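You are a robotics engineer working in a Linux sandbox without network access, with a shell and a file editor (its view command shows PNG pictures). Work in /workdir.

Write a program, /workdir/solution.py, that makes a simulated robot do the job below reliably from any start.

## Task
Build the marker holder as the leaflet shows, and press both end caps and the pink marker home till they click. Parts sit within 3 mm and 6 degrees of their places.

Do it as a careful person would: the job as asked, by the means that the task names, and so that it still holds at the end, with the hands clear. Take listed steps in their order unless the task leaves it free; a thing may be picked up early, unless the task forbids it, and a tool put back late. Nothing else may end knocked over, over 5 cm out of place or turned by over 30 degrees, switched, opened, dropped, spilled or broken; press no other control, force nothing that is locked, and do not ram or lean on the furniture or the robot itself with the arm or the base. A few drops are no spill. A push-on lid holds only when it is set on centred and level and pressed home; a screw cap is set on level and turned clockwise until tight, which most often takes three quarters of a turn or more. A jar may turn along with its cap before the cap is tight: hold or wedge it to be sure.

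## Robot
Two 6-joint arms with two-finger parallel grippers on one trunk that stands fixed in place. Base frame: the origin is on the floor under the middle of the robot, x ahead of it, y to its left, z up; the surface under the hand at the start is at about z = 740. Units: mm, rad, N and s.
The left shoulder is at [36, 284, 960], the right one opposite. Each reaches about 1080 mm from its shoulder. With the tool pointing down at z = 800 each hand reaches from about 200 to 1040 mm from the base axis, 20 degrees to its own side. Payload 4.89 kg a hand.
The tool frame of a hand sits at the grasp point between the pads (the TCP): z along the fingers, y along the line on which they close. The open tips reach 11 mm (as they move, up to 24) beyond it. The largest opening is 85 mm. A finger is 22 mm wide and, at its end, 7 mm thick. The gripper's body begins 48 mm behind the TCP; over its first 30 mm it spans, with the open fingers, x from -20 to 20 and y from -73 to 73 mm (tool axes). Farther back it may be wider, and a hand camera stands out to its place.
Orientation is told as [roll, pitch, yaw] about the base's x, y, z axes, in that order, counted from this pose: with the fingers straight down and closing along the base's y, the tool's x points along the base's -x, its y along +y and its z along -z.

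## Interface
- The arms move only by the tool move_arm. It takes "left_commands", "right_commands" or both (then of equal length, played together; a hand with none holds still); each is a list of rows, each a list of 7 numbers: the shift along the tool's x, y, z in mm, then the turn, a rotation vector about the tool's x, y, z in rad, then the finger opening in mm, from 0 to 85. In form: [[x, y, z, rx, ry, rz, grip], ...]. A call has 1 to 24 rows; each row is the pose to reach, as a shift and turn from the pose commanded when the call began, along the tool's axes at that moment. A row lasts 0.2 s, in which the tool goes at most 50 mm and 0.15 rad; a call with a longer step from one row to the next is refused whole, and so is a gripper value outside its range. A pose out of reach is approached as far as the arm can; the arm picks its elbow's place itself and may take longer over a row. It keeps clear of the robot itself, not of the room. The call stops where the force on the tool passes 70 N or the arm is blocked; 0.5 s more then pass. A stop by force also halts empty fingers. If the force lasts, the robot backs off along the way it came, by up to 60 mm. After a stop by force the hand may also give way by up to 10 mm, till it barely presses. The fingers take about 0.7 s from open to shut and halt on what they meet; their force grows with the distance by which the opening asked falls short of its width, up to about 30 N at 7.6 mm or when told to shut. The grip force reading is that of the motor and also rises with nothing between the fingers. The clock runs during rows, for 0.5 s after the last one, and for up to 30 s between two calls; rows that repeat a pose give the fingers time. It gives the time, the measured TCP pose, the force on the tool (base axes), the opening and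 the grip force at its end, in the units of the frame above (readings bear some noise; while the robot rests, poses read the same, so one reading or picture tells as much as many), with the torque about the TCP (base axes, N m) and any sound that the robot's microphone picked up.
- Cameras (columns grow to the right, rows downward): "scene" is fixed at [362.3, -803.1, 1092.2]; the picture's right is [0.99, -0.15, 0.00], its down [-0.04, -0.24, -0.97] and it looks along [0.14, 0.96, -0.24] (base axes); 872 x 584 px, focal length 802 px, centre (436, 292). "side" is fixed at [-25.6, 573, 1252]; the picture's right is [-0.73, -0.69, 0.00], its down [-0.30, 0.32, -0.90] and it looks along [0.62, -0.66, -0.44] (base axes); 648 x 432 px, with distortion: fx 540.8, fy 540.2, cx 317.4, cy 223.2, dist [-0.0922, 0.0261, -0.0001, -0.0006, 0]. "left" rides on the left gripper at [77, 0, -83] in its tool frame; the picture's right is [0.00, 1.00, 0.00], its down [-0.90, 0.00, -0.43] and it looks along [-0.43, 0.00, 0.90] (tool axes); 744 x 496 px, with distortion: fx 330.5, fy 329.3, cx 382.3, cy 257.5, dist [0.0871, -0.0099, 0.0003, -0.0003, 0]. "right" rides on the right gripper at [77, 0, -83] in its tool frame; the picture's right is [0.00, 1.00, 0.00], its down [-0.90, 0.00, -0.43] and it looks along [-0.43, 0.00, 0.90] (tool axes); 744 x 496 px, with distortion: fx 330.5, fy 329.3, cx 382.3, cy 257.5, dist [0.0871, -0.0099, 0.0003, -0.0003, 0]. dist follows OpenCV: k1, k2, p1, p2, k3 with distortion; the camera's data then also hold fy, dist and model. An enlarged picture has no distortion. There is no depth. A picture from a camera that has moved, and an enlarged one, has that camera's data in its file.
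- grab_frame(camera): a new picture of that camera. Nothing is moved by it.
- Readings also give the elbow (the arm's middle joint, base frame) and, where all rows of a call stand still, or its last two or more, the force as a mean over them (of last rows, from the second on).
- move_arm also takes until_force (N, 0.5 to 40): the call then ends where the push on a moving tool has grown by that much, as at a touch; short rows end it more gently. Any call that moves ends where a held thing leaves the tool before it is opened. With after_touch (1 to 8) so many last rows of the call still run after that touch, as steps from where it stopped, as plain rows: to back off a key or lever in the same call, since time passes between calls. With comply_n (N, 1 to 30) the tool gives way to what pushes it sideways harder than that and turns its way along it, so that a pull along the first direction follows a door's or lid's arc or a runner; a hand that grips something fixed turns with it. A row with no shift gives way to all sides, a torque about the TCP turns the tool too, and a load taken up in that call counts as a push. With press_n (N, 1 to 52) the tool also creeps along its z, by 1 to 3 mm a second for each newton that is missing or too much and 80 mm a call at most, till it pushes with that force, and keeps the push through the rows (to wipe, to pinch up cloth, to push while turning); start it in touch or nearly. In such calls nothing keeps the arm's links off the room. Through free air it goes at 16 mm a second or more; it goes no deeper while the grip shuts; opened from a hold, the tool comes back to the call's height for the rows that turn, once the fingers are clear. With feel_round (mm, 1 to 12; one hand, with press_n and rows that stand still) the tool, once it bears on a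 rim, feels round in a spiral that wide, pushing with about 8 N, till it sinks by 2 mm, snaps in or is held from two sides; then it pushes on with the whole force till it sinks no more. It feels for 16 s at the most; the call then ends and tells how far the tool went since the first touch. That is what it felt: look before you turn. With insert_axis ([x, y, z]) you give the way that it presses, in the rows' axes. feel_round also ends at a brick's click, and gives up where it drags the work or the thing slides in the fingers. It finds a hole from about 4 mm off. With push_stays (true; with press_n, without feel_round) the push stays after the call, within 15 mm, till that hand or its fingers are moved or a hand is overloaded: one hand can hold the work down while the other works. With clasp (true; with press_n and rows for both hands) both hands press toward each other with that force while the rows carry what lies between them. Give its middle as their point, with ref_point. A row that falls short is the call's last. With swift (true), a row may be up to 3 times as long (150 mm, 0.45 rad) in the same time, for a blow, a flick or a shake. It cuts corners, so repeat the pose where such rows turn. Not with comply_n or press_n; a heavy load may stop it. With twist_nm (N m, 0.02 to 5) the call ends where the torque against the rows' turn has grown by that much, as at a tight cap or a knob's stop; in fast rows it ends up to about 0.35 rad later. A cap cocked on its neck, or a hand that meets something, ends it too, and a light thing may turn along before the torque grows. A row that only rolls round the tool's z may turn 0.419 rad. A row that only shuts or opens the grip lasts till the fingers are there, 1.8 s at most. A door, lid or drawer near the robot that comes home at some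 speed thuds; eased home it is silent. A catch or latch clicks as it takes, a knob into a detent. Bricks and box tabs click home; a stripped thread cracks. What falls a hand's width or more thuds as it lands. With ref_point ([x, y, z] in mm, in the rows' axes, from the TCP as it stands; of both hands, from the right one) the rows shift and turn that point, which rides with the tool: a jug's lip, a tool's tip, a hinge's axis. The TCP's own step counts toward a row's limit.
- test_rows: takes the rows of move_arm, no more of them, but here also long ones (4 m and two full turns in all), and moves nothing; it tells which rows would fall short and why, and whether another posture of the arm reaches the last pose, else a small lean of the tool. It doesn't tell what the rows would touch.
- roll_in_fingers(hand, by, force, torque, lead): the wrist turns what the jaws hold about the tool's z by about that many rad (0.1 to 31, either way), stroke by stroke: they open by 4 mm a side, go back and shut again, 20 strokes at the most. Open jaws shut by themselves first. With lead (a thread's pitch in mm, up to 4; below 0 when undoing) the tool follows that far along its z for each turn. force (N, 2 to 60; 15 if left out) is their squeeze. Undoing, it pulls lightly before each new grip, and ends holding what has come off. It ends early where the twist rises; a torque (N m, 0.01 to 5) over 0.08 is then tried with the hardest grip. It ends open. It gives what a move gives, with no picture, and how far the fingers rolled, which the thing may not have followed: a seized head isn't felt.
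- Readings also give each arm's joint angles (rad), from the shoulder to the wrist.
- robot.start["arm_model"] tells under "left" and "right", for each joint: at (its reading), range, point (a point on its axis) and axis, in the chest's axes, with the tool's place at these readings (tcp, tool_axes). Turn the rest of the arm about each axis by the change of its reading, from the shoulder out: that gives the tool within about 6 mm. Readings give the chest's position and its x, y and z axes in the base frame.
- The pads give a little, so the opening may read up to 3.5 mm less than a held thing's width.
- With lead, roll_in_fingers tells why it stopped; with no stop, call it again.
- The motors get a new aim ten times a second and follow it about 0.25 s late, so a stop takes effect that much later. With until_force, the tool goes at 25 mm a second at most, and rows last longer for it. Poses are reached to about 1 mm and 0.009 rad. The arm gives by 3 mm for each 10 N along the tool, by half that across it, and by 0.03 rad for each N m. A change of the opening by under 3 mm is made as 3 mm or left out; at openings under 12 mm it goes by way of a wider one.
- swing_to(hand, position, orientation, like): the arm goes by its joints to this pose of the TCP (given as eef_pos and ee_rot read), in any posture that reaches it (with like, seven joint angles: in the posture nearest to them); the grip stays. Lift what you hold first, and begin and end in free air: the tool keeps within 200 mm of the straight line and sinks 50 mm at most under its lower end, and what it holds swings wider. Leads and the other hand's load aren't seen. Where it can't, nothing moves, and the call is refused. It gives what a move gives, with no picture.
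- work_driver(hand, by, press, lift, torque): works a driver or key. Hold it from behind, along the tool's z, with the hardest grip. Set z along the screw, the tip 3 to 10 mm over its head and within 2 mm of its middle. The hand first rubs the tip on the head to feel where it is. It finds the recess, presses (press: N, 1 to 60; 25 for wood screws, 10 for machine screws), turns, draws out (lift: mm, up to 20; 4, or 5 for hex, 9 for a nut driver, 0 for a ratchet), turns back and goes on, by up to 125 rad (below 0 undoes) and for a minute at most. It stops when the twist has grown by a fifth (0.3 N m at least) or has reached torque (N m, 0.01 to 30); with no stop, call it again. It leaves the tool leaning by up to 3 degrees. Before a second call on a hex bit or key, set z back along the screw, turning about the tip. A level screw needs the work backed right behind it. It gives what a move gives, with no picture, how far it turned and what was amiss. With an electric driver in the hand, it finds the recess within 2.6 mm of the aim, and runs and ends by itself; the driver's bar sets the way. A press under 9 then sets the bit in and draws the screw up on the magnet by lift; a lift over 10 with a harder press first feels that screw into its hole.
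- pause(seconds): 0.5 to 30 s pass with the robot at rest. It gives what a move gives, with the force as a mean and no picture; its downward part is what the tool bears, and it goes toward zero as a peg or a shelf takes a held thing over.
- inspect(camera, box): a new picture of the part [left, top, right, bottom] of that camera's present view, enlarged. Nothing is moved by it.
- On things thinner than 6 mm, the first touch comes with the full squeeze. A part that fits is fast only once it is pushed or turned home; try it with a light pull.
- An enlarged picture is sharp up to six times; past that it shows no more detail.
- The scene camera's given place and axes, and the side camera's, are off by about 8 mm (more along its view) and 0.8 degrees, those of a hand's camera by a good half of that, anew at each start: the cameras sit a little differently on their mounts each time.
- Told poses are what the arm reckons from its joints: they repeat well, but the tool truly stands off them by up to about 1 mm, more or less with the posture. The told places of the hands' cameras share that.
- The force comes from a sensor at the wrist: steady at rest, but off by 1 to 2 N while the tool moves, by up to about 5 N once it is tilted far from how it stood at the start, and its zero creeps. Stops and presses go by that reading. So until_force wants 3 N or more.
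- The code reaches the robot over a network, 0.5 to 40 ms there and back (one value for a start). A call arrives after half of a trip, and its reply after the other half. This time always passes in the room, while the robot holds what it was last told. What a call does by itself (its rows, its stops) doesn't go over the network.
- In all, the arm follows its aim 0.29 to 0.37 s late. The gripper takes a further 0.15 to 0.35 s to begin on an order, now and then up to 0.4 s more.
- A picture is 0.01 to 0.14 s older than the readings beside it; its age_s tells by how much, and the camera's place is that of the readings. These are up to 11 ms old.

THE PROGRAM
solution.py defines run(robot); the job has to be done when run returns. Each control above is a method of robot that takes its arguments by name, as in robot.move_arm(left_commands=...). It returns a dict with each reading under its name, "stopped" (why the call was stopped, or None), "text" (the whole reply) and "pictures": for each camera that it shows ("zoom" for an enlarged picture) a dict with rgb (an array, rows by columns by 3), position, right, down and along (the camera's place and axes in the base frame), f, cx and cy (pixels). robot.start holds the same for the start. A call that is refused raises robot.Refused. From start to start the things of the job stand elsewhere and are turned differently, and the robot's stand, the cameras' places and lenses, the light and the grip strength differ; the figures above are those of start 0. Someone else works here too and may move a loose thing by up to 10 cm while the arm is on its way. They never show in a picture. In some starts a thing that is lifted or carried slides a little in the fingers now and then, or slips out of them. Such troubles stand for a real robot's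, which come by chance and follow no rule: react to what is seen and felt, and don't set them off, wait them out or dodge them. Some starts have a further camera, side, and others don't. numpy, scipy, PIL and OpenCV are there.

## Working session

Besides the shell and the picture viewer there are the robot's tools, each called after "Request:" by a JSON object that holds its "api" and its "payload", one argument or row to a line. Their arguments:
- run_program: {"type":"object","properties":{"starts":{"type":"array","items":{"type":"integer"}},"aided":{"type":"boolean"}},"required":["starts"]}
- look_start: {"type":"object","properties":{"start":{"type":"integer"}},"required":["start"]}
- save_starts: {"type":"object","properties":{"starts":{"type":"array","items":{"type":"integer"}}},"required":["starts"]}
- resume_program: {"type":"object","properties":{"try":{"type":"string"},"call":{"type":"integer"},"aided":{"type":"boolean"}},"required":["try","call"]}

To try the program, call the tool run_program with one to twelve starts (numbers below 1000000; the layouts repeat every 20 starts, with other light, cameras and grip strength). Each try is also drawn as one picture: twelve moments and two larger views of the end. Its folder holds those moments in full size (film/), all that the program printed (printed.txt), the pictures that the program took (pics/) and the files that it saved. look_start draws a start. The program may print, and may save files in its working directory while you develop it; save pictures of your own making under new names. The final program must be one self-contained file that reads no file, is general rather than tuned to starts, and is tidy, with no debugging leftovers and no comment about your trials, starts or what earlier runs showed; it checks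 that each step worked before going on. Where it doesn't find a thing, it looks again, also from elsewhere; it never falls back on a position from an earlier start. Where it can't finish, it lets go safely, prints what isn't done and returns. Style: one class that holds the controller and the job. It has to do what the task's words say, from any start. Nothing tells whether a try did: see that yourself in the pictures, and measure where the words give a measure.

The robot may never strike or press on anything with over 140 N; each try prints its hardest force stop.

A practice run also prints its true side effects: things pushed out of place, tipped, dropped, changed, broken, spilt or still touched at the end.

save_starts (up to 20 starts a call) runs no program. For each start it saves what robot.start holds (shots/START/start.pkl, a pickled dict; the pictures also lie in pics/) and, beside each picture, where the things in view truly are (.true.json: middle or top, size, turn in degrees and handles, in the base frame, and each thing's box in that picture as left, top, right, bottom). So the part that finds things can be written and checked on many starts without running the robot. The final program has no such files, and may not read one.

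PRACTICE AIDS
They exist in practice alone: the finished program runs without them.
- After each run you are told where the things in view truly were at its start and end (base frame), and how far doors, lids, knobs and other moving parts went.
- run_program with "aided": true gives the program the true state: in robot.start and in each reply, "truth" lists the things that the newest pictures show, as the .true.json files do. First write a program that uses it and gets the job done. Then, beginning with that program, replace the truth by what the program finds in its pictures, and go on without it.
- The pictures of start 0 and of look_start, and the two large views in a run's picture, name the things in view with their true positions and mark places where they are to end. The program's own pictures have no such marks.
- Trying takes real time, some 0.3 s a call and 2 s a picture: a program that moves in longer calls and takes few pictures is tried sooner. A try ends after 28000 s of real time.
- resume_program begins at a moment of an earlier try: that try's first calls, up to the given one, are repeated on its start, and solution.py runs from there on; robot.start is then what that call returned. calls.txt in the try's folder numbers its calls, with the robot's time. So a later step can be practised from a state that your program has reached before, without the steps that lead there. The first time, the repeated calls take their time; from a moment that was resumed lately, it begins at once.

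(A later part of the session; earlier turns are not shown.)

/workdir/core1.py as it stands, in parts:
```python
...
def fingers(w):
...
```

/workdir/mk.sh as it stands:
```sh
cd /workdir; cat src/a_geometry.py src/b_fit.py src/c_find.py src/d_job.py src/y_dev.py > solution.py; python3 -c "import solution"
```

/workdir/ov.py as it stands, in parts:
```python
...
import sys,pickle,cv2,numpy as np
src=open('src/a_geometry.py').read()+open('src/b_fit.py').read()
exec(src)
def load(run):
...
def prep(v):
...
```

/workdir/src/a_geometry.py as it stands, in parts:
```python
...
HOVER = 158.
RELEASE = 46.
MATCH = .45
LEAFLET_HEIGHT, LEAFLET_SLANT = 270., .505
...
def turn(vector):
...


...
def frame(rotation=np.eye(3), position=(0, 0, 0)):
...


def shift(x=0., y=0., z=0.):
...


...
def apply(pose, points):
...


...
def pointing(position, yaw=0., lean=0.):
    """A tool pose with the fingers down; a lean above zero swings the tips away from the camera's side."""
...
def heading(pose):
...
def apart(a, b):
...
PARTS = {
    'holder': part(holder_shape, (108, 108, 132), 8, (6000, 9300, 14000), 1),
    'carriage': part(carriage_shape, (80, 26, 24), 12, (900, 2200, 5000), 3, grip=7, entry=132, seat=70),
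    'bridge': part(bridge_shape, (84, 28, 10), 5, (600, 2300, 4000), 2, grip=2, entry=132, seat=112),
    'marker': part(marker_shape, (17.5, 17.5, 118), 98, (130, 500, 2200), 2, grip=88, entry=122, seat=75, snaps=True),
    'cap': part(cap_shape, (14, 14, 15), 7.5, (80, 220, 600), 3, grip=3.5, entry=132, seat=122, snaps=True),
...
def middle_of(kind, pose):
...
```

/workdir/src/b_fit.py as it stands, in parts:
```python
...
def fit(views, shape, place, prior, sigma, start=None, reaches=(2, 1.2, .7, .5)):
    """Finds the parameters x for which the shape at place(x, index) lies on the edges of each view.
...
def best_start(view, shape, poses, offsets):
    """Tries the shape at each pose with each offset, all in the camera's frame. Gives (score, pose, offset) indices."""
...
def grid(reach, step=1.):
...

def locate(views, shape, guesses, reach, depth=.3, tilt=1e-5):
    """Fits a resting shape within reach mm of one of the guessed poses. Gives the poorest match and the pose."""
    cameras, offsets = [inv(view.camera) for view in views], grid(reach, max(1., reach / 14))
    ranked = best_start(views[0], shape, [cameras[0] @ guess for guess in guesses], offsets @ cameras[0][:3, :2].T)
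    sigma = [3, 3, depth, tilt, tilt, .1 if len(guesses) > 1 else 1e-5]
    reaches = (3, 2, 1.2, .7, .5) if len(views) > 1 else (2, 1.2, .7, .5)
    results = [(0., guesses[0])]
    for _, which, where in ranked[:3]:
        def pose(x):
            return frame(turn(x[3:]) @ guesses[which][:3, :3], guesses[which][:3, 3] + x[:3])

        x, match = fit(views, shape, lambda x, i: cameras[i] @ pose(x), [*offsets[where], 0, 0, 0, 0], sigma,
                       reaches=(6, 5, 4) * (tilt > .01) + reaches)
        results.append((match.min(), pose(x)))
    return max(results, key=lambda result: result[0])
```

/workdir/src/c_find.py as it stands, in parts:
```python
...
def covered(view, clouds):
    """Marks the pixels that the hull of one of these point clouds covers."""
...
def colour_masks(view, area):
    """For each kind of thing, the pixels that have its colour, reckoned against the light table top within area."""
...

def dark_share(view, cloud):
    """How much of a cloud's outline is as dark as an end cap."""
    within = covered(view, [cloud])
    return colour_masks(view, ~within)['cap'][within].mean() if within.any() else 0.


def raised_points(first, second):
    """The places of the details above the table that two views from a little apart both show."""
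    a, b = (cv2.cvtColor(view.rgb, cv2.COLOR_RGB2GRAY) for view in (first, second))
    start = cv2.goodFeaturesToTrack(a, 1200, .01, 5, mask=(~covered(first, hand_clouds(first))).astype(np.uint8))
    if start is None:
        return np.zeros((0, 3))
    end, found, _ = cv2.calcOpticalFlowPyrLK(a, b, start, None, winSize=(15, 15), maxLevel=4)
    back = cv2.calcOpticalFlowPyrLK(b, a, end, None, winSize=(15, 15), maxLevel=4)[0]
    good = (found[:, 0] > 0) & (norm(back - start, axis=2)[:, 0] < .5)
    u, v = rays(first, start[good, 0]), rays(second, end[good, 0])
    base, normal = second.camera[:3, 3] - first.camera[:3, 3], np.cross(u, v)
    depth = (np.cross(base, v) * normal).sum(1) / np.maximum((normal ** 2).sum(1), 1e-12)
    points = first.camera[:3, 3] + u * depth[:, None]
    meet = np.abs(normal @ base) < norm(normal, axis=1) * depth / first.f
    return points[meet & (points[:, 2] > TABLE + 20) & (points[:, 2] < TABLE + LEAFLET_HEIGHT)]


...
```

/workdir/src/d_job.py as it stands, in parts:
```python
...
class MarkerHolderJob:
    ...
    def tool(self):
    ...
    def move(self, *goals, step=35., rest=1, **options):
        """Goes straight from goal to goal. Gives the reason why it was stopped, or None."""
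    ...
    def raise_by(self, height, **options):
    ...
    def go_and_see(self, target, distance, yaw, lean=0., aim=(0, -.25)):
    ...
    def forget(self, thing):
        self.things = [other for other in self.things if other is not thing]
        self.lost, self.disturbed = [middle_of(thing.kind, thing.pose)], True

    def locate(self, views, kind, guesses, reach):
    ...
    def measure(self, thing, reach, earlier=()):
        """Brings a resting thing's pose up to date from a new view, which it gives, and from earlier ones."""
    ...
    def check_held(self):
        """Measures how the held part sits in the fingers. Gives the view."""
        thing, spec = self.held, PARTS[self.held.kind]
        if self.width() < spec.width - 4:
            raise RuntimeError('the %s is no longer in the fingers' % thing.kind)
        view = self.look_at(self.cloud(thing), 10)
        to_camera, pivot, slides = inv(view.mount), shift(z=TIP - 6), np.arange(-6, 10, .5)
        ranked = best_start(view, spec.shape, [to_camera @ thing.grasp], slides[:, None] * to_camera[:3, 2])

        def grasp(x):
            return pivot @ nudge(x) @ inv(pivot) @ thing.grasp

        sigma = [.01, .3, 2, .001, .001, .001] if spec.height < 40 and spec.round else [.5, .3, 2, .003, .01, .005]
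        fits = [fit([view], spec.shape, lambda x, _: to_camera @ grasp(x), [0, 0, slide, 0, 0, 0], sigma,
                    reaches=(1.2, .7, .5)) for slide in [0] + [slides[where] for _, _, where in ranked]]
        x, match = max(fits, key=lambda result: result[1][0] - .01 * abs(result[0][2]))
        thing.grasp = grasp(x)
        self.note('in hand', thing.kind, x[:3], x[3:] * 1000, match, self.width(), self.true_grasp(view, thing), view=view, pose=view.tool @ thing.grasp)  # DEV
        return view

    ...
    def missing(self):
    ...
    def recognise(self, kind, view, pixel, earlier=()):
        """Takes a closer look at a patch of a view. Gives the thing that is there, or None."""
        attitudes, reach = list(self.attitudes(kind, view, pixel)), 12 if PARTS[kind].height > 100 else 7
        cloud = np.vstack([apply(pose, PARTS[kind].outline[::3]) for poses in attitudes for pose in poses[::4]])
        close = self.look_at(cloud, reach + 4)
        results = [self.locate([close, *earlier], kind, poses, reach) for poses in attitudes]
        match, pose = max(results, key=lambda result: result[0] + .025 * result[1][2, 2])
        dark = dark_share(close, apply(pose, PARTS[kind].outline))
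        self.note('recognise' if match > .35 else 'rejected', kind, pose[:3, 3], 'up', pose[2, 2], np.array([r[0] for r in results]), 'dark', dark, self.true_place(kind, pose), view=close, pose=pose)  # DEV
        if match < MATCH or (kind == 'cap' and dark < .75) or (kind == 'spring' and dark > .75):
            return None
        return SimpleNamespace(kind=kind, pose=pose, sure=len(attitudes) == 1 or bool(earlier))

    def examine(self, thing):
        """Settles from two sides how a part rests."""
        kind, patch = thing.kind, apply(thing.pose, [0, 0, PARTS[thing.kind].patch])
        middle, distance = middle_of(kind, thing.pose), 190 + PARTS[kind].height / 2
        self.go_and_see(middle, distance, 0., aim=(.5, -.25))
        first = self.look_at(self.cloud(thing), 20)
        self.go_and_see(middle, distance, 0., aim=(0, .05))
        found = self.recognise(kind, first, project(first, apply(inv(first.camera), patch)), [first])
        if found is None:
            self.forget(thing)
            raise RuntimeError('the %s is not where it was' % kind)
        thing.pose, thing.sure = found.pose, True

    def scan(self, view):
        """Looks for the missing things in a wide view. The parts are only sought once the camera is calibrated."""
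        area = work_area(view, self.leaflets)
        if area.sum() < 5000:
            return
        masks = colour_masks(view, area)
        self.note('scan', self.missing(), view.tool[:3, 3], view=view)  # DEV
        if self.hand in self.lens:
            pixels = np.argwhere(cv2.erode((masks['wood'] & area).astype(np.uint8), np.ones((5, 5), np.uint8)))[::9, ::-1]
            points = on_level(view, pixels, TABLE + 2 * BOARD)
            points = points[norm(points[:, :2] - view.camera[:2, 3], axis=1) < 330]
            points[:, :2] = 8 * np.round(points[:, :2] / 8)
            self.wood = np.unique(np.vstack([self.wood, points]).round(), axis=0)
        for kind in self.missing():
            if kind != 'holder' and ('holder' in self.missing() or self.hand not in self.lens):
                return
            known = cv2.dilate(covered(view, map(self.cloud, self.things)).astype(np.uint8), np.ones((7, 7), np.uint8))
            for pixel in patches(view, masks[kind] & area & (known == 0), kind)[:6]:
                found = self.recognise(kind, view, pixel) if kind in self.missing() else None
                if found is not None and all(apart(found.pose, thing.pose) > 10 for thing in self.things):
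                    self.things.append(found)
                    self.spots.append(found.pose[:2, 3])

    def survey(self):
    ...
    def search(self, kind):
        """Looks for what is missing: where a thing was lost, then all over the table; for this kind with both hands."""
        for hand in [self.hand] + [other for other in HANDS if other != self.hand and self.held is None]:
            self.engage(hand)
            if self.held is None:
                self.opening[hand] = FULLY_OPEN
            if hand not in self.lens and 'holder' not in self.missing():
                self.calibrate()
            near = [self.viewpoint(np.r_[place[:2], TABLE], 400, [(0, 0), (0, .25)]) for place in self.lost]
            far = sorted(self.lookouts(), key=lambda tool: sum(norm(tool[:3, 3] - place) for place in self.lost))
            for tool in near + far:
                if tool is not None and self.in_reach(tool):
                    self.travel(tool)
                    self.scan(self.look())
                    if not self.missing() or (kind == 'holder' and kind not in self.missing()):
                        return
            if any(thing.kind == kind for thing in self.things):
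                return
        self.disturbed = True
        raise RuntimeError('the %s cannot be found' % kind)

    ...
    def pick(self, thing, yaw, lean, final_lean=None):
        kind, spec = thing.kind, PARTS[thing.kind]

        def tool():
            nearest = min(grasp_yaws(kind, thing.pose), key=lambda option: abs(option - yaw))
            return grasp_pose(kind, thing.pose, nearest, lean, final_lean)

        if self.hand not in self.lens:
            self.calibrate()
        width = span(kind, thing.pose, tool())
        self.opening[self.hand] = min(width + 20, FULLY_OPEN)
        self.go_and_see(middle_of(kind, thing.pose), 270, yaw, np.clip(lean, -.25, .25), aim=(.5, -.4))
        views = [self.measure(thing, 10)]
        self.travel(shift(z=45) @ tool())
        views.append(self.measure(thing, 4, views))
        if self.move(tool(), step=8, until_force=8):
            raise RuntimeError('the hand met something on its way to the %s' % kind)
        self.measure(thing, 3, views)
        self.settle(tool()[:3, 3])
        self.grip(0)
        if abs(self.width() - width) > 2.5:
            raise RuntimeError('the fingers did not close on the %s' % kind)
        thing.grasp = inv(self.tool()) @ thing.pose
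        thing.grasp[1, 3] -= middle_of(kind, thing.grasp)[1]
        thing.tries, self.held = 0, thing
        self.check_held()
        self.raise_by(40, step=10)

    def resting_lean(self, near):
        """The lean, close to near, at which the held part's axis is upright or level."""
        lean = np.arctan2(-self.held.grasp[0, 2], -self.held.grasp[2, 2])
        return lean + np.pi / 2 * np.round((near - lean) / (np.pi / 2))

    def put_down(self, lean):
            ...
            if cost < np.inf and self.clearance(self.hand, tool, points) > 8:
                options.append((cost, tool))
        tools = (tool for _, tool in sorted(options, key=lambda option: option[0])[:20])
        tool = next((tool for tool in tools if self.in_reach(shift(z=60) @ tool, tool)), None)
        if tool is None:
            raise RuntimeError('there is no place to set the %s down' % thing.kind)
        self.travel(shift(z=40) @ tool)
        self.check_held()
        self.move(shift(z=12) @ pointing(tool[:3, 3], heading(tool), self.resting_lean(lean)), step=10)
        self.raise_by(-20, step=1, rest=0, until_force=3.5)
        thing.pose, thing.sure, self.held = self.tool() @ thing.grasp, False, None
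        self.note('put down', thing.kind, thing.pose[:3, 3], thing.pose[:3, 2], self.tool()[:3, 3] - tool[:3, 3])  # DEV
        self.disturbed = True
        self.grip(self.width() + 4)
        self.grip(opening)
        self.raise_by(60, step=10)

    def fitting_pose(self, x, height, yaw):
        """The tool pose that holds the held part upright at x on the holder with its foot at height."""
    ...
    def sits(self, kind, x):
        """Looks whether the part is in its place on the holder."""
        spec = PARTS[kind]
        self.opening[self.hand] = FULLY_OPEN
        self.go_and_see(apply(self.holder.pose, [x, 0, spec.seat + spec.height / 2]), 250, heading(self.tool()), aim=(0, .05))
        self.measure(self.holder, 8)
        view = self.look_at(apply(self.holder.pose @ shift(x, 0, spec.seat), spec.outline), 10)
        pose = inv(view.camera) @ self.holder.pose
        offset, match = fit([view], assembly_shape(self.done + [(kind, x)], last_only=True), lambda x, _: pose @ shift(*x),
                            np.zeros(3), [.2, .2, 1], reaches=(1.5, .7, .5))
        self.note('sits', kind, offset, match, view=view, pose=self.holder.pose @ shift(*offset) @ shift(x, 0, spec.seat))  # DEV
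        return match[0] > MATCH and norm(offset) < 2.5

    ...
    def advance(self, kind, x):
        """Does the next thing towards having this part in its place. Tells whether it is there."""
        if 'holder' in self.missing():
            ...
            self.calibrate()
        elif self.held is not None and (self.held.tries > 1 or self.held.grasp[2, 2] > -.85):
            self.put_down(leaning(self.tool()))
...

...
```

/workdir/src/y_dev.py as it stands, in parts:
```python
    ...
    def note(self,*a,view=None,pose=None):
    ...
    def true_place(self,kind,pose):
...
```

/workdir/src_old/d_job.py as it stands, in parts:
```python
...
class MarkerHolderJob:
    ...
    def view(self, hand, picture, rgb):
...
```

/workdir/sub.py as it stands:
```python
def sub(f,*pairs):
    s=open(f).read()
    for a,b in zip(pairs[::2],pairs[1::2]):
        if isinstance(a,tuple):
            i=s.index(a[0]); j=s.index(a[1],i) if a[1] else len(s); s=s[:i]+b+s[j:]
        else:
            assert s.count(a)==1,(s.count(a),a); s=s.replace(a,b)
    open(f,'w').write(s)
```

```bash
cd /workdir; grep -nE "^(2[12][0-9]|29[0-9]|30[0-9]|3[3-6][0-9]) " runs/015_start108/log.txt | grep -vE "rejected|stopped" | cut -c1-170 | head -50; echo; grep -nE "^(2[4-6][0-9]|29[0-9]|3[2-9][0-9]) " runs/015_start110/log.txt | grep -vE "rejected|stopped"| cut -c1-170| head -50; grep -E "^35[0-9] " runs/015_start105/log.txt | cut -c1-170
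```

```text
78:210 lined up [0.13 -0.13 0.19] 646.33 
80:214 lower None 112.29 [-0.1, -0.4, 0.5] 
81:220 measure holder [540.05 -130.56 739.66] [-0.16 -0.13 -0.08] 0.53 #66
82:220 sits bridge [0.12 0.15 0.49] [0.95] #67
83:220 plan cap left 0 0.0 0.0 0.0 
84:224 measure cap [458.44 -35.03 739.99] [0.15 0.04 0.01] 0.94 #68
85:226 measure cap [458.45 -34.79 740.4] [0. 0.24 0.41] 0.31 #69
86:226 FAIL the cap is not where it was [458.69 -35.34 812.39] 
109:293 measure holder [538.03 -131.95 740.07] [1.3 -3.38 -0.11] 0.64 #86
110:298 measure holder [536.85 -128.54 739.89] [-1.19 3.41 -0.18] 0.7 #87
111:298 calibrate right [540.28 -129.16 739.87 -1.26] [-0.86 2.13 0.09] [-5.19 0.82 -2.76] 0.24 [0.55 0.68 0.75 0.68 0.71] 
112:303 measure cap [366.98 -310.21 740.] [-0.47 3.19 0.02] 0.98 #88
113:305 measure cap [366.98 -310.41 740.34] [-0. -0.2 0.34] 0.23 #89
114:305 FAIL the cap is not where it was [367.67 -310.37 812.15] 
123:333 in hand cap [-0. -0.02 -0.01] [0. 0.01 0.] [0.86] 13.6 TRUE-mine [-0.5 -0.6 0.9] tilt 0 #97
124:333 measure holder [539.94 -129.24 740.06] [-0.34 -0.08 0.19] 0.76 #98
125:335 in hand cap [-0. 0.01 -0.04] [0. 0.01 -0.] [0.86] 13.6 TRUE-mine [-0.1 -0.2 1.8] tilt 0 #99
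126:336 lined up [0.41 -0.35 -0.16] 488.34 
128:339 lower None 123.54 [0.1, 1.7, -3.1] 
129:339 press heard: snap 0.0 
130:346 measure holder [540.49 -129.04 740.1] [0.55 0.19 0.04] 0.62 #100
131:346 sits cap [-0.03 -0.02 -0.31] [0.8] #101
133:350 FAIL the marker is not where it was [533.52 84.69 943.51] 
134:360 scan ['marker'] [572.78 85.87 1049.18] #103
135:360 recognise marker [574.04 86.17 748.98] up 1.0 [0.55 0.22 0.38 0.18] dark 0.06 TRUE-mine [-1. -0. 0.] tilt 0 #104
137:369 FAIL the marker is not where it was [532.91 86.9 944.32] 

97:245 measure holder [394.34 -7.4 739.71] [0.24 0.32 -0.17] 0.74 #77
98:245 sits cap [0.04 0.05 0.44] [0.89] #78
99:245 plan cap left 0 0.0 0.0 0.0 
100:248 measure cap [597.11 -161.63 739.99] [-0.25 -1.34 0.01] 0.9 #79
101:251 measure cap [597.04 -161.21 740.33] [-0.07 0.42 0.34] 0.78 #80
102:253 measure cap [596.94 -161.04 740.41] [-0.1 0.16 0.08] 0.53 #81
103:255 in hand cap [-0. 0.31 0.05] [0. 0.01 -0.] [0.79] 13.6 TRUE-mine [-1.1 0.3 -0.1] tilt 0 #82
104:260 in hand cap [-0. -0.05 -0.5] [-0. 0. 0.] [0.24] 12.0 TRUE-mine [-0.9 0.9 -41.6] tilt 2 #83
105:260 measure holder [394.24 -7.48 739.8] [-0.1 -0.08 0.09] 0.82 #84
106:263 in hand cap [-0. -0.04 -0.01] [-0. 0. 0.] [0.24] 12.0 TRUE-mine [-0.9 0.9 -41.7] tilt 2 #85
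107:264 lined up [-0.26 -0. 0.06] 445.53 
109:266 lower None 128.16 [0.1, -0.2, 0.7] 
121:295 in hand cap [-0. 0.01 0.15] [0. -0. -0.] [0.21] 12.0 TRUE-mine [-1. 0.3 -42.6] tilt 2 #86
122:295 measure holder [394.31 -7.56 739.73] [0.07 -0.08 -0.07] 0.8 #87
123:297 in hand cap [-0. -0. -0.13] [0. -0. 0.] [0.17] 12.0 TRUE-mine [-1. 0.5 -42.] tilt 1 #88
134:320 lower 2.4 127.85 [0.4, 0.1, 0.6] 
136:324 lower -2.4 128.05 [0.0, -0.2, 0.4] 
137:324 FAIL the cap does not go on [366.86 -4.69 894.53] 
138:328 in hand cap [-0. 0.01 -0.2] [0. -0. -0.] [0.2] 11.6 TRUE-mine [-1. 0.5 -42.] tilt 1 #89
139:332 in hand cap [0. 0.04 0.69] [0. -0.01 -0.] [0.22] 11.6 TRUE-mine [-0.6 -0.1 -43.2] tilt 3 #90
141:338 put down cap [560.3 40.05 735.74] [-0. 0. 1.] [0.25 0.18 -3.79] 
142:348 measure holder [394.5 -7.4 739.73] [0.18 0.16 0.01] 0.75 #91
143:348 sits cap [-0.01 -0. -0.17] [0.05] #92
144:354 recognise cap [559.03 43.39 747.33] up 0.0 [0.14 0.68 0.15] dark 1.0 TRUE-mine [2. 0. -0.] tilt 90 #93
145:354 rearrange cap left -1.54 -0.91 0.66 0.46 
146:359 measure cap [559.46 43.32 747.36] [0.43 -0.07 0.02] 0.77 #94
147:362 measure cap [559.65 43.3 747.16] [0.19 -0.03 -0.2] 0.29 #95
148:362 FAIL the cap is not where it was [560.82 20.94 810.55] 
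149:373 scan ['cap'] [557.73 36.2 1049.45] #96
150:373 recognise cap [559.11 43.18 747.] up 0.0 [0.43 0.65 0.3] dark 0.99 TRUE-mine [2. 0. 0.] tilt 90 #97
151:378 recognise cap [559.1 43.29 747.23] up 0.0 [0.16 0.47 0.15] dark 1.0 TRUE-mine [2. 0. -0.] tilt 90 #98
152:378 rearrange cap left -1.55 -0.91 0.66 0.46 
153:383 measure cap [559.62 43.28 747.25] [0.52 -0.02 0.02] 0.75 #99
154:386 measure cap [559.84 42.89 747.02] [0.22 -0.39 -0.23] 0.41 #100
155:386 FAIL the cap is not where it was [560.07 21.38 809.15] 
156:398 scan ['cap'] [556.2 36.48 1049.58] #101
157:398 recognise cap [559.07 43.34 747.] up 0.0 [0.3 0.68 0.33] dark 0.99 TRUE-mine [2. 0. 0.] tilt 90 #102
352 measure cap [351.01 -67.85 740.1] [-0.04 0.15 0.11] 0.54 #97
354 measure cap [350.8 -67.56 739.97] [-0.21 0.29 -0.14] 0.4 #98
354 FAIL the cap is not where it was [350.76 -67.6 767.85] 
```

```bash
cd /workdir; python3 ov.py 015_start108 /tmp/a.png 3 520 68 69 89 102 104 105; python3 ov.py 015_start110 /tmp/b.png 3 520 82 83 86 94 95 81;  python3 ov.py 015_start105 /tmp/c.png 3 520 96 97 98; python3 -c "
import cv2,numpy as np
cv2.imwrite('/tmp/o.png',np.vstack([cv2.imread('/tmp/%s.png'%k) for k in 'abc']))"; sed -n 132p runs/015_start108/log.txt; sed -n 136p runs/015_start108/log.txt
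```

```text
350 rejected marker [603.45 224.03 771.72] up -0.04 [0.09 0.17 0.05 0.13] dark 0.0 TRUE-mine [-20. -80. 39.] tilt 0 #102
369 rejected marker [603.79 223.68 771.14] up -0.04 [0.11 0.18 0.05 0.14] dark 0.0 TRUE-mine [-21. -80. 39.] tilt 0 #105
```

View /tmp/o.png

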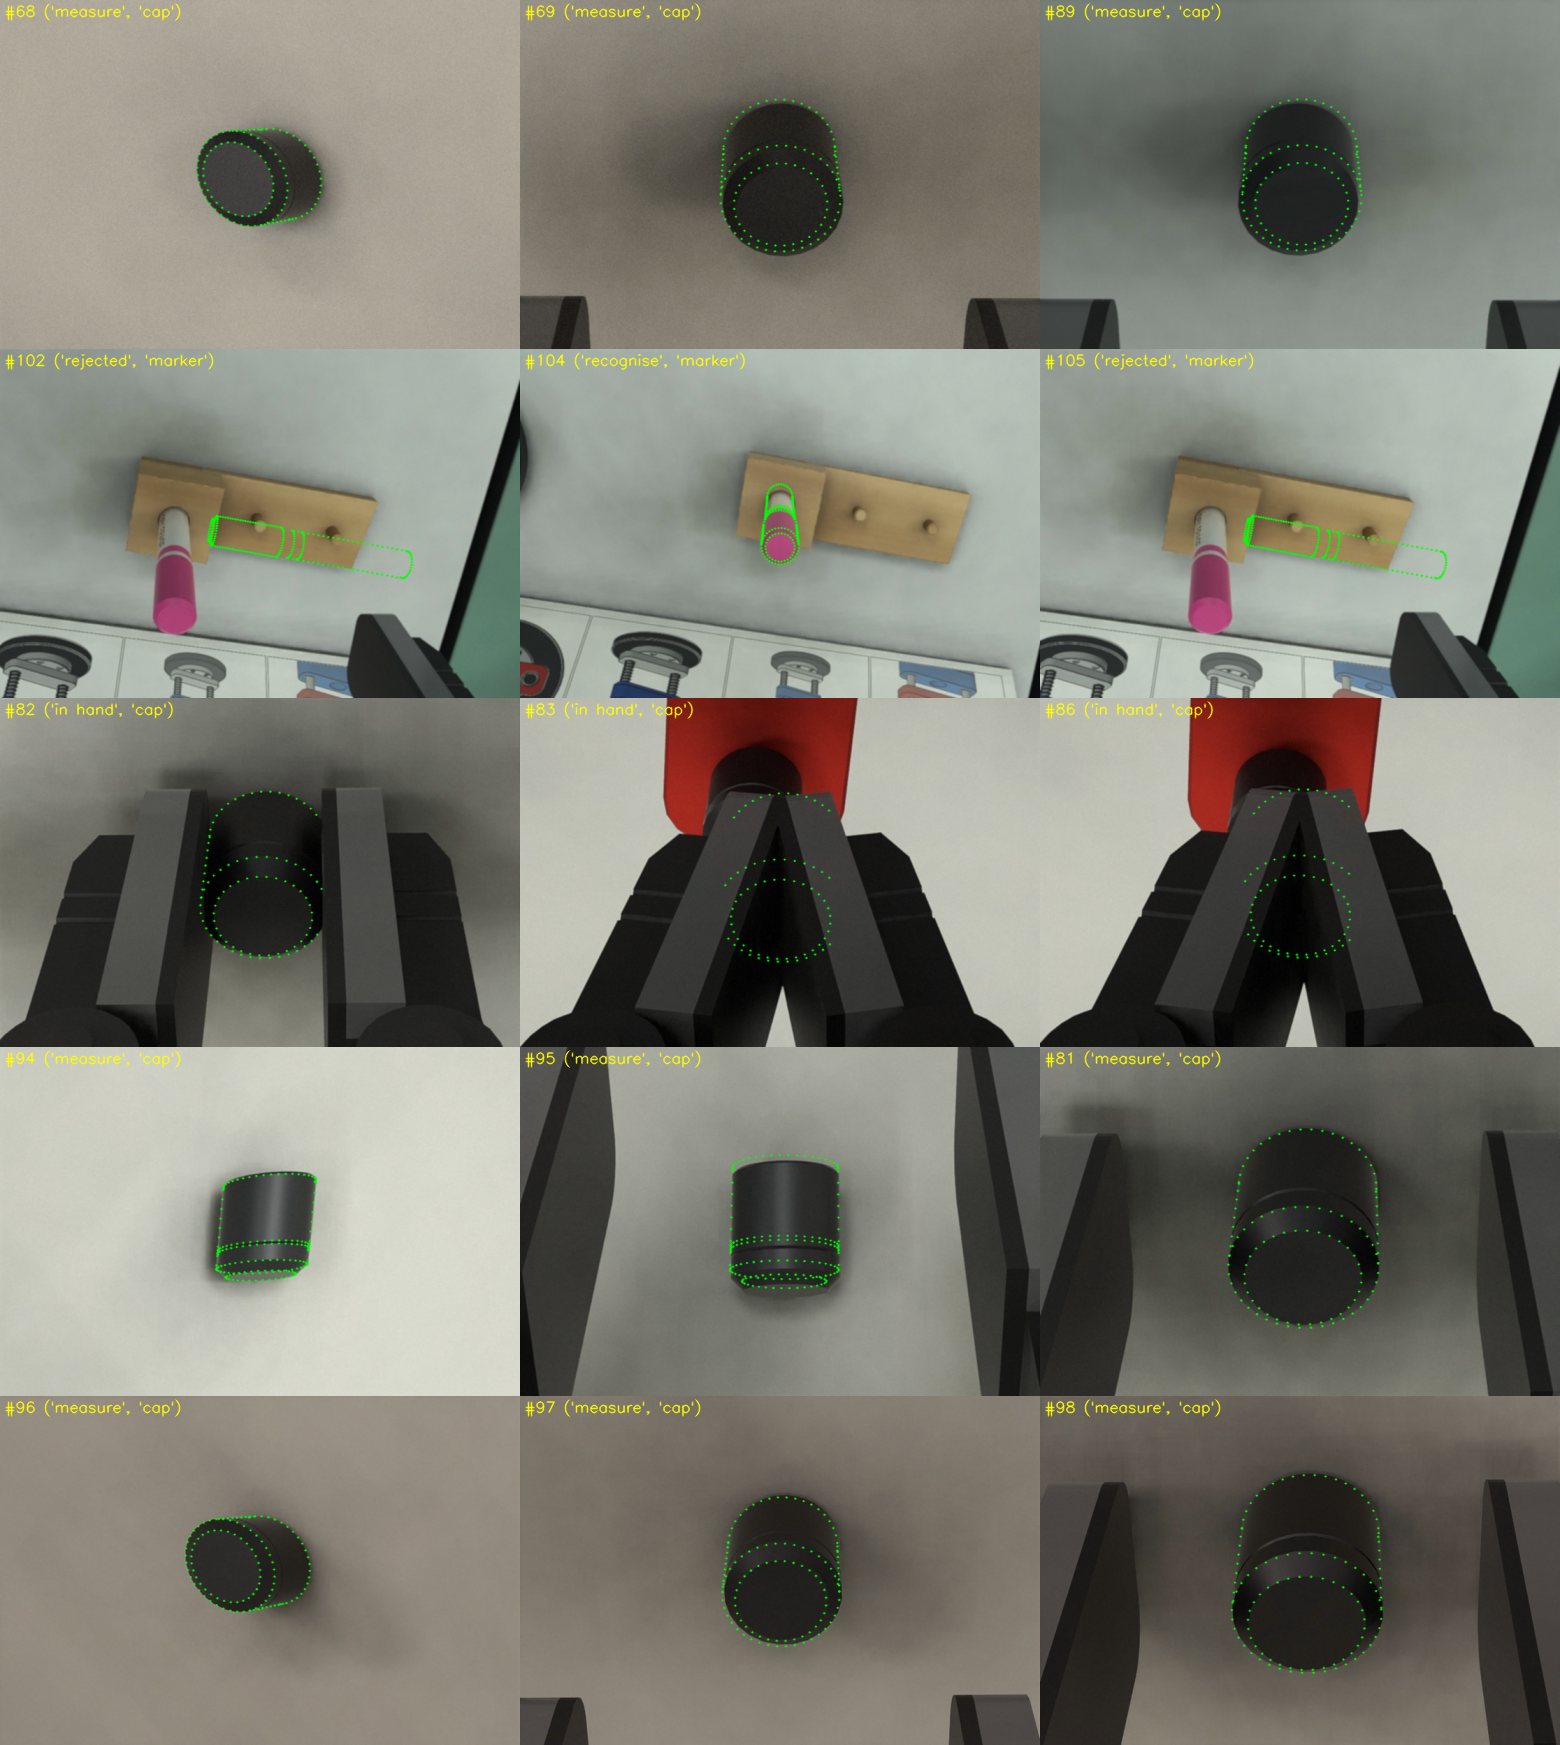

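```bash
cd /workdir; cat > st.py <<'E'
import sys,glob,re,numpy as np,collections
D=collections.defaultdict(list)
for p in sys.argv[1:]:
  for f in glob.glob('runs/%s_*/log.txt'%p):
    for l in open(f):
        w=l.split()
        if w[1:3]==['in','hand']: D['hand',w[3]].append((float(re.findall(r'\[([^\]]*)\]',l)[2]),f[5:-8],w[-1]))
        if w[1]=='measure': D['meas',w[2]].append((float(w[-2]),f[5:-8],w[-1]))
for k in sorted(D):
    v=sorted(D[k]); print(k,len(v),np.percentile([a[0] for a in v],[0,5,25,50,90]).round(2),[(a[0],a[1][9:],a[2]) for a in v[:3]])
E
python3 st.py 015 013; python3 - <<'E'
from sub import sub
sub('src/b_fit.py',
('def locate(',None),'''def locate(views, shape, guesses, reach, depth=.3, tilt=1e-5):
    """Fits a resting shape within reach mm of one of the guessed poses. Gives the poorest match and the pose.

    All views share the coarse fit. As the arm errs a little with its posture, the first alone sets the fine place.
    """
    cameras, offsets = [inv(view.camera) for view in views], grid(reach, max(1., reach / 14))
    ranked = best_start(views[0], shape, [cameras[0] @ guess for guess in guesses], offsets @ cameras[0][:3, :2].T)
    sigma = [3, 3, depth, tilt, tilt, .1 if len(guesses) > 1 else 1e-5] + [1e-5] * 3
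    coarse = (6, 5, 4) * (tilt > .01) + (3,) * (len(views) > 1) + (2, 1.2)
    results = [(0., guesses[0])]
    for _, which, where in ranked[:3]:
        def pose(x):
            return frame(turn(x[3:6]) @ guesses[which][:3, :3], guesses[which][:3, 3] + x[:3])

        def place(x, i):
            return cameras[i] @ shift(*x[6 + 3 * i:9 + 3 * i]) @ pose(x)

        x = prior = np.r_[offsets[where], np.zeros(4 + 3 * len(views))]
        for slack, reaches in ((1e-5, coarse), (.4, (.9, .7, .5))):
            x, match = fit(views, shape, place, prior, sigma + [slack] * 3 * (len(views) - 1), x, reaches)
        results.append((match.min(), pose(x)))
    return max(results, key=lambda result: result[0])


''')
E
cat > t5.py <<'E'
import sys; runs=sys.argv[1:]; sys.argv=['x']
exec(open('ov.py').read().split("if __name__")[0])
import re,time
for run in runs:
    V=load(run); L={int(l.split('#')[-1]):l for l in open('runs/%s/log.txt'%run) if '#' in l}
    seq=[]
    for i in sorted(V):
        v=V[i]
        if v.tag[0]!='measure' or v.tag[1]=='holder': seq=[]; continue
        prep(v); kind=v.tag[1]
        if seq:
            g=seq[-1].pose; turns=(0.,) if PARTS[kind].round and abs(g[2,2])>.7 else (-.04,0,.04)
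            t=time.time(); m,p=locate([v]+seq,PARTS[kind].shape,[frame(turn([0,0,a])@g[:3,:3],g[:3,3]) for a in turns],4)
            if kind in('cap','spring'): print(run[9:],i,kind,L[i].split()[-2],'->',round(m,2),(p-v.pose)[:3,3].round(2),round(time.time()-t,1))
        seq.append(v)
        if i>125: break
E
python3 t5.py 015_start105 015_start108 015_start110
```

```text
('hand', 'bridge') 23 [0.76 0.81 0.84 0.88 0.92] [(0.76, '109', '#57'), (0.81, '109', '#60'), (0.82, '107', '#62')]
('hand', 'cap') 46 [0.17 0.21 0.75 0.8  0.87] [(0.17, '110', '#88'), (0.2, '110', '#89'), (0.21, '110', '#86')]
('hand', 'carriage') 28 [0.86 0.91 0.93 0.95 0.98] [(0.86, '105', '#62'), (0.91, '109', '#49'), (0.91, '109', '#51')]
('hand', 'marker') 15 [0.53 0.59 0.63 0.67 0.76] [(0.53, '3', '#189'), (0.61, '107', '#91'), (0.61, '109', '#86')]
('hand', 'spring') 48 [0.59 0.63 0.73 0.76 0.84] [(0.59, '111', '#33'), (0.59, '111', '#35'), (0.63, '111', '#32')]
('meas', 'bridge') 27 [0.68 0.73 0.86 0.92 0.97] [(0.68, '111', '#58'), (0.72, '107', '#61'), (0.75, '109', '#56')]
('meas', 'cap') 92 [0.17 0.25 0.44 0.75 0.86] [(0.17, '110', '#163'), (0.2, '110', '#178'), (0.21, '110', '#168')]
('meas', 'carriage') 30 [0.77 0.78 0.9  0.95 0.99] [(0.77, '105', '#58'), (0.78, '105', '#57'), (0.79, '105', '#59')]
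('meas', 'holder') 163 [0.37 0.57 0.66 0.74 0.9 ] [(0.37, '3', '#159'), (0.49, '105', '#91'), (0.53, '105', '#92')]
('meas', 'marker') 15 [0.62 0.62 0.66 0.69 0.74] [(0.62, '105', '#113'), (0.62, '105', '#114'), (0.63, '109', '#84')]
('meas', 'spring') 58 [0.28 0.41 0.53 0.63 0.76] [(0.28, '3', '#101'), (0.28, '3', '#113'), (0.34, '3', '#109')]
105 33 spring 0.5 -> 0.5 [-0.01  0.08  0.07] 0.0
105 34 spring 0.63 -> 0.64 [-0.01 -0.02  0.03] 0.0
105 42 spring 0.58 -> 0.64 [0.36 0.03 0.17] 0.0
105 43 spring 0.46 -> 0.64 [ 2.01 -0.12  0.08] 0.0
105 83 cap 0.79 -> 0.78 [-0.07  0.05 -0.02] 0.0
105 84 cap 0.78 -> 0.79 [-0.15 -0.03  0.06] 0.0
105 97 cap 0.54 -> 0.78 [-0.21  0.25 -0.09] 0.0
105 98 cap 0.4 -> 0.79 [-0.17  0.08  0.09] 0.0
105 103 cap 0.56 -> 0.79 [-0.38  0.1   0.08] 0.0
105 104 cap 0.68 -> 0.8 [-0.2   0.11  0.17] 0.0
108 33 spring 0.56 -> 0.56 [0.02 0.01 0.02] 0.0
108 34 spring 0.57 -> 0.56 [-0.08  0.06  0.1 ] 0.0
108 42 spring 0.57 -> 0.6 [-0.04 -0.01  0.03] 0.0
108 43 spring 0.69 -> 0.67 [ 0.04  0.02 -0.13] 0.0
108 69 cap 0.31 -> 0.78 [ 0.6   0.27 -0.15] 0.0
108 75 cap 0.79 -> 0.8 [ 0.06 -0.01 -0.05] 0.0
108 76 cap 0.79 -> 0.8 [-0.02 -0.12  0.03] 0.0
108 89 cap 0.23 -> 0.72 [ 0.58 -0.39 -0.07] 0.0
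108 94 cap 0.62 -> 0.72 [ 0.36 -0.   -0.16] 0.0
108 95 cap 0.71 -> 0.71 [ 0.2   0.01 -0.19] 0.0
110 35 spring 0.52 -> 0.53 [ 0.15  0.02 -0.02] 0.0
110 36 spring 0.49 -> 0.45 [ 0.15  0.01 -0.01] 0.0
110 44 spring 0.55 -> 0.53 [ 0.12  0.18 -0.04] 0.0
110 45 spring 0.58 -> 0.61 [ 0.09  0.05 -0.1 ] 0.0
110 71 cap 0.79 -> 0.8 [ 0.26  0.12 -0.31] 0.0
110 72 cap 0.77 -> 0.8 [ 0.31  0.13 -0.11] 0.0
110 80 cap 0.78 -> 0.81 [ 0.04  0.17 -0.2 ] 0.0
110 81 cap 0.53 -> 0.81 [-0.07  0.02 -0.01] 0.0
110 95 cap 0.29 -> 0.68 [ 0.06 -0.88  0.16] 0.1
110 100 cap 0.41 -> 0.76 [ 0.01 -0.53  0.19] 0.1
110 105 cap 0.28 -> 0.64 [ 0.12 -0.93  0.12] 0.1
110 110 cap 0.46 -> 0.75 [ 0.02 -0.44  0.18] 0.1
110 111 cap 0.29 -> 0.75 [-0.04 -0.17  0.09] 0.1
110 116 cap 0.46 -> 0.75 [-0.01 -0.47  0.19] 0.1
110 117 cap 0.32 -> 0.77 [-0.06 -0.14  0.05] 0.1
110 122 cap 0.29 -> 0.75 [ 0.05 -0.8   0.15] 0.1
```

```bash
cd /workdir; python3 ov.py 015_start105 /tmp/a.png 3 520 26 31 32 41 42 43; python3 ov.py 015_start110 /tmp/b.png 3 520 34 35 36;  python3 -c "
import cv2,numpy as np
cv2.imwrite('/tmp/o.png',np.vstack([cv2.imread('/tmp/%s.png'%k) for k in 'ab']))"
```

```text
(no output)
```

View /tmp/o.png

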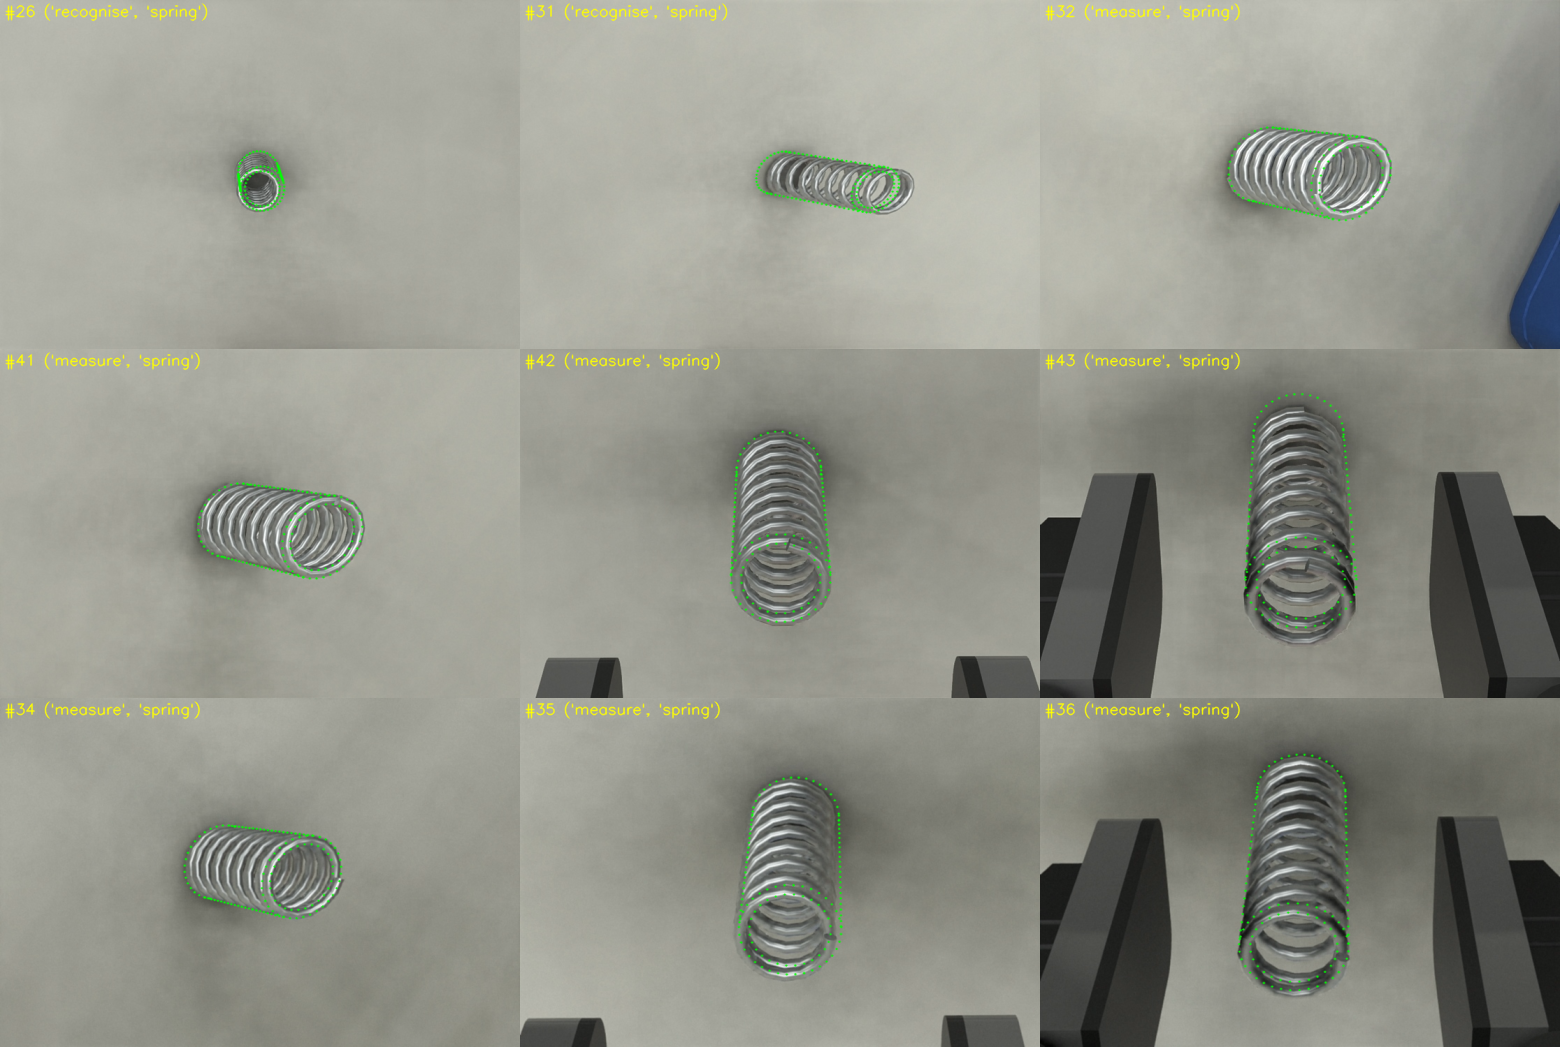

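```bash
cd /workdir; cat > st2.py <<'E'
import sys,glob,re,numpy as np,collections
D=collections.defaultdict(list)
for p in sys.argv[1:]:
  for f in glob.glob('runs/%s_*/log.txt'%p):
    for l in open(f):
        w=l.split()
        if w[1] in('recognise','rejected'):
            b=re.findall(r'\[([^\]]*)\]',l); m=max(map(float,b[1].split())); dark=float(l.split('dark')[1].split()[0])
            good=len(b)>2 and max(abs(float(x)) for x in b[2].split())<14
            if w[2]=='cap' and dark<.75 or w[2]=='spring' and dark>.75: 
                if not good: continue
            D[w[2],good].append((m,f[14:-8],w[-1]))
for k in sorted(D):
    v=sorted(D[k],reverse=not k[1]); print(k,len(v),np.percentile([a[0] for a in v],[0,5,25,50,90,100]).round(2),[a for a in v[:4]])
E
python3 st2.py 015 014
```

```text
('bridge', False) 1 [0.34 0.34 0.34 0.34 0.34 0.34] [(0.34, '0', '#23')]
('bridge', True) 7 [0.69 0.71 0.8  0.88 0.97 0.98] [(0.69, '110', '#22'), (0.77, '0', '#29'), (0.83, '111', '#21'), (0.88, '109', '#21')]
('cap', False) 1 [0.06 0.06 0.06 0.06 0.06 0.06] [(0.06, '108', '#71')]
('cap', True) 61 [0.47 0.5  0.63 0.68 0.88 0.96] [(0.47, '110', '#98'), (0.48, '110', '#136'), (0.48, '110', '#191'), (0.5, '110', '#120')]
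('carriage', False) 4 [0.17 0.18 0.24 0.36 0.82 0.98] [(0.98, '0', '#68'), (0.45, '0', '#21'), (0.26, '110', '#20'), (0.17, '0', '#20')]
('carriage', True) 12 [0.35 0.44 0.74 0.94 0.99 1.  ] [(0.35, '107', '#20'), (0.52, '0', '#59'), (0.62, '105', '#56'), (0.78, '105', '#55')]
('holder', False) 1 [0.2 0.2 0.2 0.2 0.2 0.2] [(0.2, '108', '#3')]
('holder', True) 7 [0.49 0.5  0.55 0.64 0.74 0.79] [(0.49, '110', '#3'), (0.53, '105', '#3'), (0.56, '108', '#6'), (0.64, '109', '#3')]
('marker', False) 22 [0.14 0.16 0.17 0.17 0.18 0.19] [(0.19, '108', '#114'), (0.18, '108', '#165'), (0.18, '108', '#159'), (0.18, '108', '#135')]
('marker', True) 36 [0.36 0.42 0.54 0.55 0.67 0.76] [(0.36, '108', '#23'), (0.41, '108', '#141'), (0.43, '108', '#138'), (0.53, '108', '#116')]
('spring', False) 6 [0.13 0.14 0.16 0.18 0.2  0.21] [(0.21, '110', '#28'), (0.19, '107', '#24'), (0.18, '105', '#27'), (0.17, '105', '#28')]
('spring', True) 15 [0.45 0.53 0.63 0.68 0.83 0.87] [(0.45, '105', '#26'), (0.57, '105', '#31'), (0.6, '111', '#25'), (0.62, '108', '#31')]
```

```bash
cd /workdir; python3 - <<'E'
from sub import sub
sub('src/a_geometry.py',"MATCH = .45","MATCH = .35")
sub('src/b_fit.py',
"    for _, which, where in ranked[:3]:\n","    for _, which, where in ranked[:3] + [(0, len(guesses) // 2, len(offsets) // 2)] * (len(views) > 1):\n")
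sub('src/c_find.py',
('def dark_share','def raised_points'),'''def has_colour(view, kind, pose):
    """Whether the picture within a part's outline has that part's colour."""
    within = covered(view, [apply(pose, PARTS[kind].outline)])
    if not within.any() or within.all():
        return False
    shares = {name: mask[within].mean() for name, mask in colour_masks(view, ~within).items()}
    return {'holder': True, 'spring': shares['cap'] < .75, 'cap': shares['cap'] > .75,
            'marker': shares['marker'] > .2}.get(kind, shares[kind] > .55)


''')
sub('src/d_job.py',
("        dark = dark_share(","        return SimpleNamespace(kind=kind, pose=pose, sure"),
'''        self.note('recognise' if match > MATCH else 'rejected', kind, pose[:3, 3], 'up', pose[2, 2], np.array([r[0] for r in results]), 'dark', has_colour(close, kind, pose), self.true_place(kind, pose), view=close, pose=pose)  # DEV
        if match < MATCH or not has_colour(close, kind, pose):
            return None
''',
"        self.go_and_see(middle, distance, 0., aim=(0, .05))\n","        self.note('first', kind, view=first, pose=thing.pose)  # DEV\n        self.go_and_see(middle, distance, 0., aim=(0, .05))\n",
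"        self.lost, self.disturbed = [middle_of(thing.kind, thing.pose)], True\n","        self.lost.append(middle_of(thing.kind, thing.pose))\n        self.disturbed = True\n",
("                found = self.recognise(kind, view, pixel) if","                    self.things.append(found)"),
'''                found = self.recognise(kind, view, pixel) if kind in self.missing() else None
                if found is None or any(apart(found.pose, thing.pose) < 10 for thing in self.things):
                    continue
                if sum(norm(middle_of(kind, found.pose) - place) < 10 for place in self.lost) < 3:
''',
"[(0, 0), (0, .25)]) for place in self.lost]","[(0, 0), (0, .25)]) for place in self.lost[-1:]]",
"norm(tool[:3, 3] - place) for place in self.lost))","norm(tool[:3, 3] - place) for place in self.lost[-1:]))",
"        self.disturbed = True\n        raise RuntimeError('the %s cannot be found'","        self.lost, self.disturbed = [], True\n        raise RuntimeError('the %s cannot be found'",
'''        """Measures how the held part sits in the fingers. Gives the view."""''','''        """Measures how the held part sits in the fingers, or notes that it is askew there. Gives the view."""''',
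"np.arange(-6, 10, .5)","np.arange(-10, 15, .5)",
"        thing.grasp = grasp(x)\n","        thing.askew = match[0] < MATCH\n        if not thing.askew:\n            thing.grasp = grasp(x)\n",
'''        self.move(shift(z=12) @ pointing(tool[:3, 3], heading(tool), self.resting_lean(lean)), step=10)
        self.raise_by(-20, step=1, rest=0, until_force=3.5)
''','''        self.move(shift(z=35) @ pointing(tool[:3, 3], heading(tool), self.resting_lean(lean)))
        if not self.raise_by(-27, step=3, rest=0, until_force=5):
            self.raise_by(-18, step=1, rest=0, until_force=3.5)
''',
'''        self.check_held()
        self.measure(self.holder, 8)
        self.move(self.fitting_pose(x, HOVER, yaw), self.fitting_pose(x, PARTS[kind].entry + 12, yaw), step=15)
        view = self.check_held()
''','''        self.check_held()
        self.measure(self.holder, 8)
        if not self.held.askew:
            self.move(self.fitting_pose(x, HOVER, yaw), self.fitting_pose(x, PARTS[kind].entry + 12, yaw), step=15)
        view = self.check_held()
        if self.held.askew:
            raise RuntimeError('the %s has shifted too far in the fingers' % kind)
''',
"(self.held.tries > 1 or self.held.grasp[2, 2] > -.85)","(self.held.askew or self.held.tries > 1 or self.held.grasp[2, 2] > -.85)",
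"return match[0] > MATCH and norm(offset) < 2.5","return match[0] > .5 and norm(offset) < 2.5",
)
E
sed -i "s/dark=float(l.split('dark')\[1\].split()\[0\])/dark=l.split('dark')[1].split()[0]=='True'/; s/if w\[2\]=='cap' and dark<.75 or w\[2\]=='spring' and dark>.75: /if not dark:\n                m=-m/" st2.py; sh mk.sh; sed -n 8,14p st2.py
```

```text
            b=re.findall(r'\[([^\]]*)\]',l); m=max(map(float,b[1].split())); dark=l.split('dark')[1].split()[0]=='True'
            good=len(b)>2 and max(abs(float(x)) for x in b[2].split())<14
            if not dark:
                m=-m
                if not good: continue
            D[w[2],good].append((m,f[14:-8],w[-1]))
for k in sorted(D):
```

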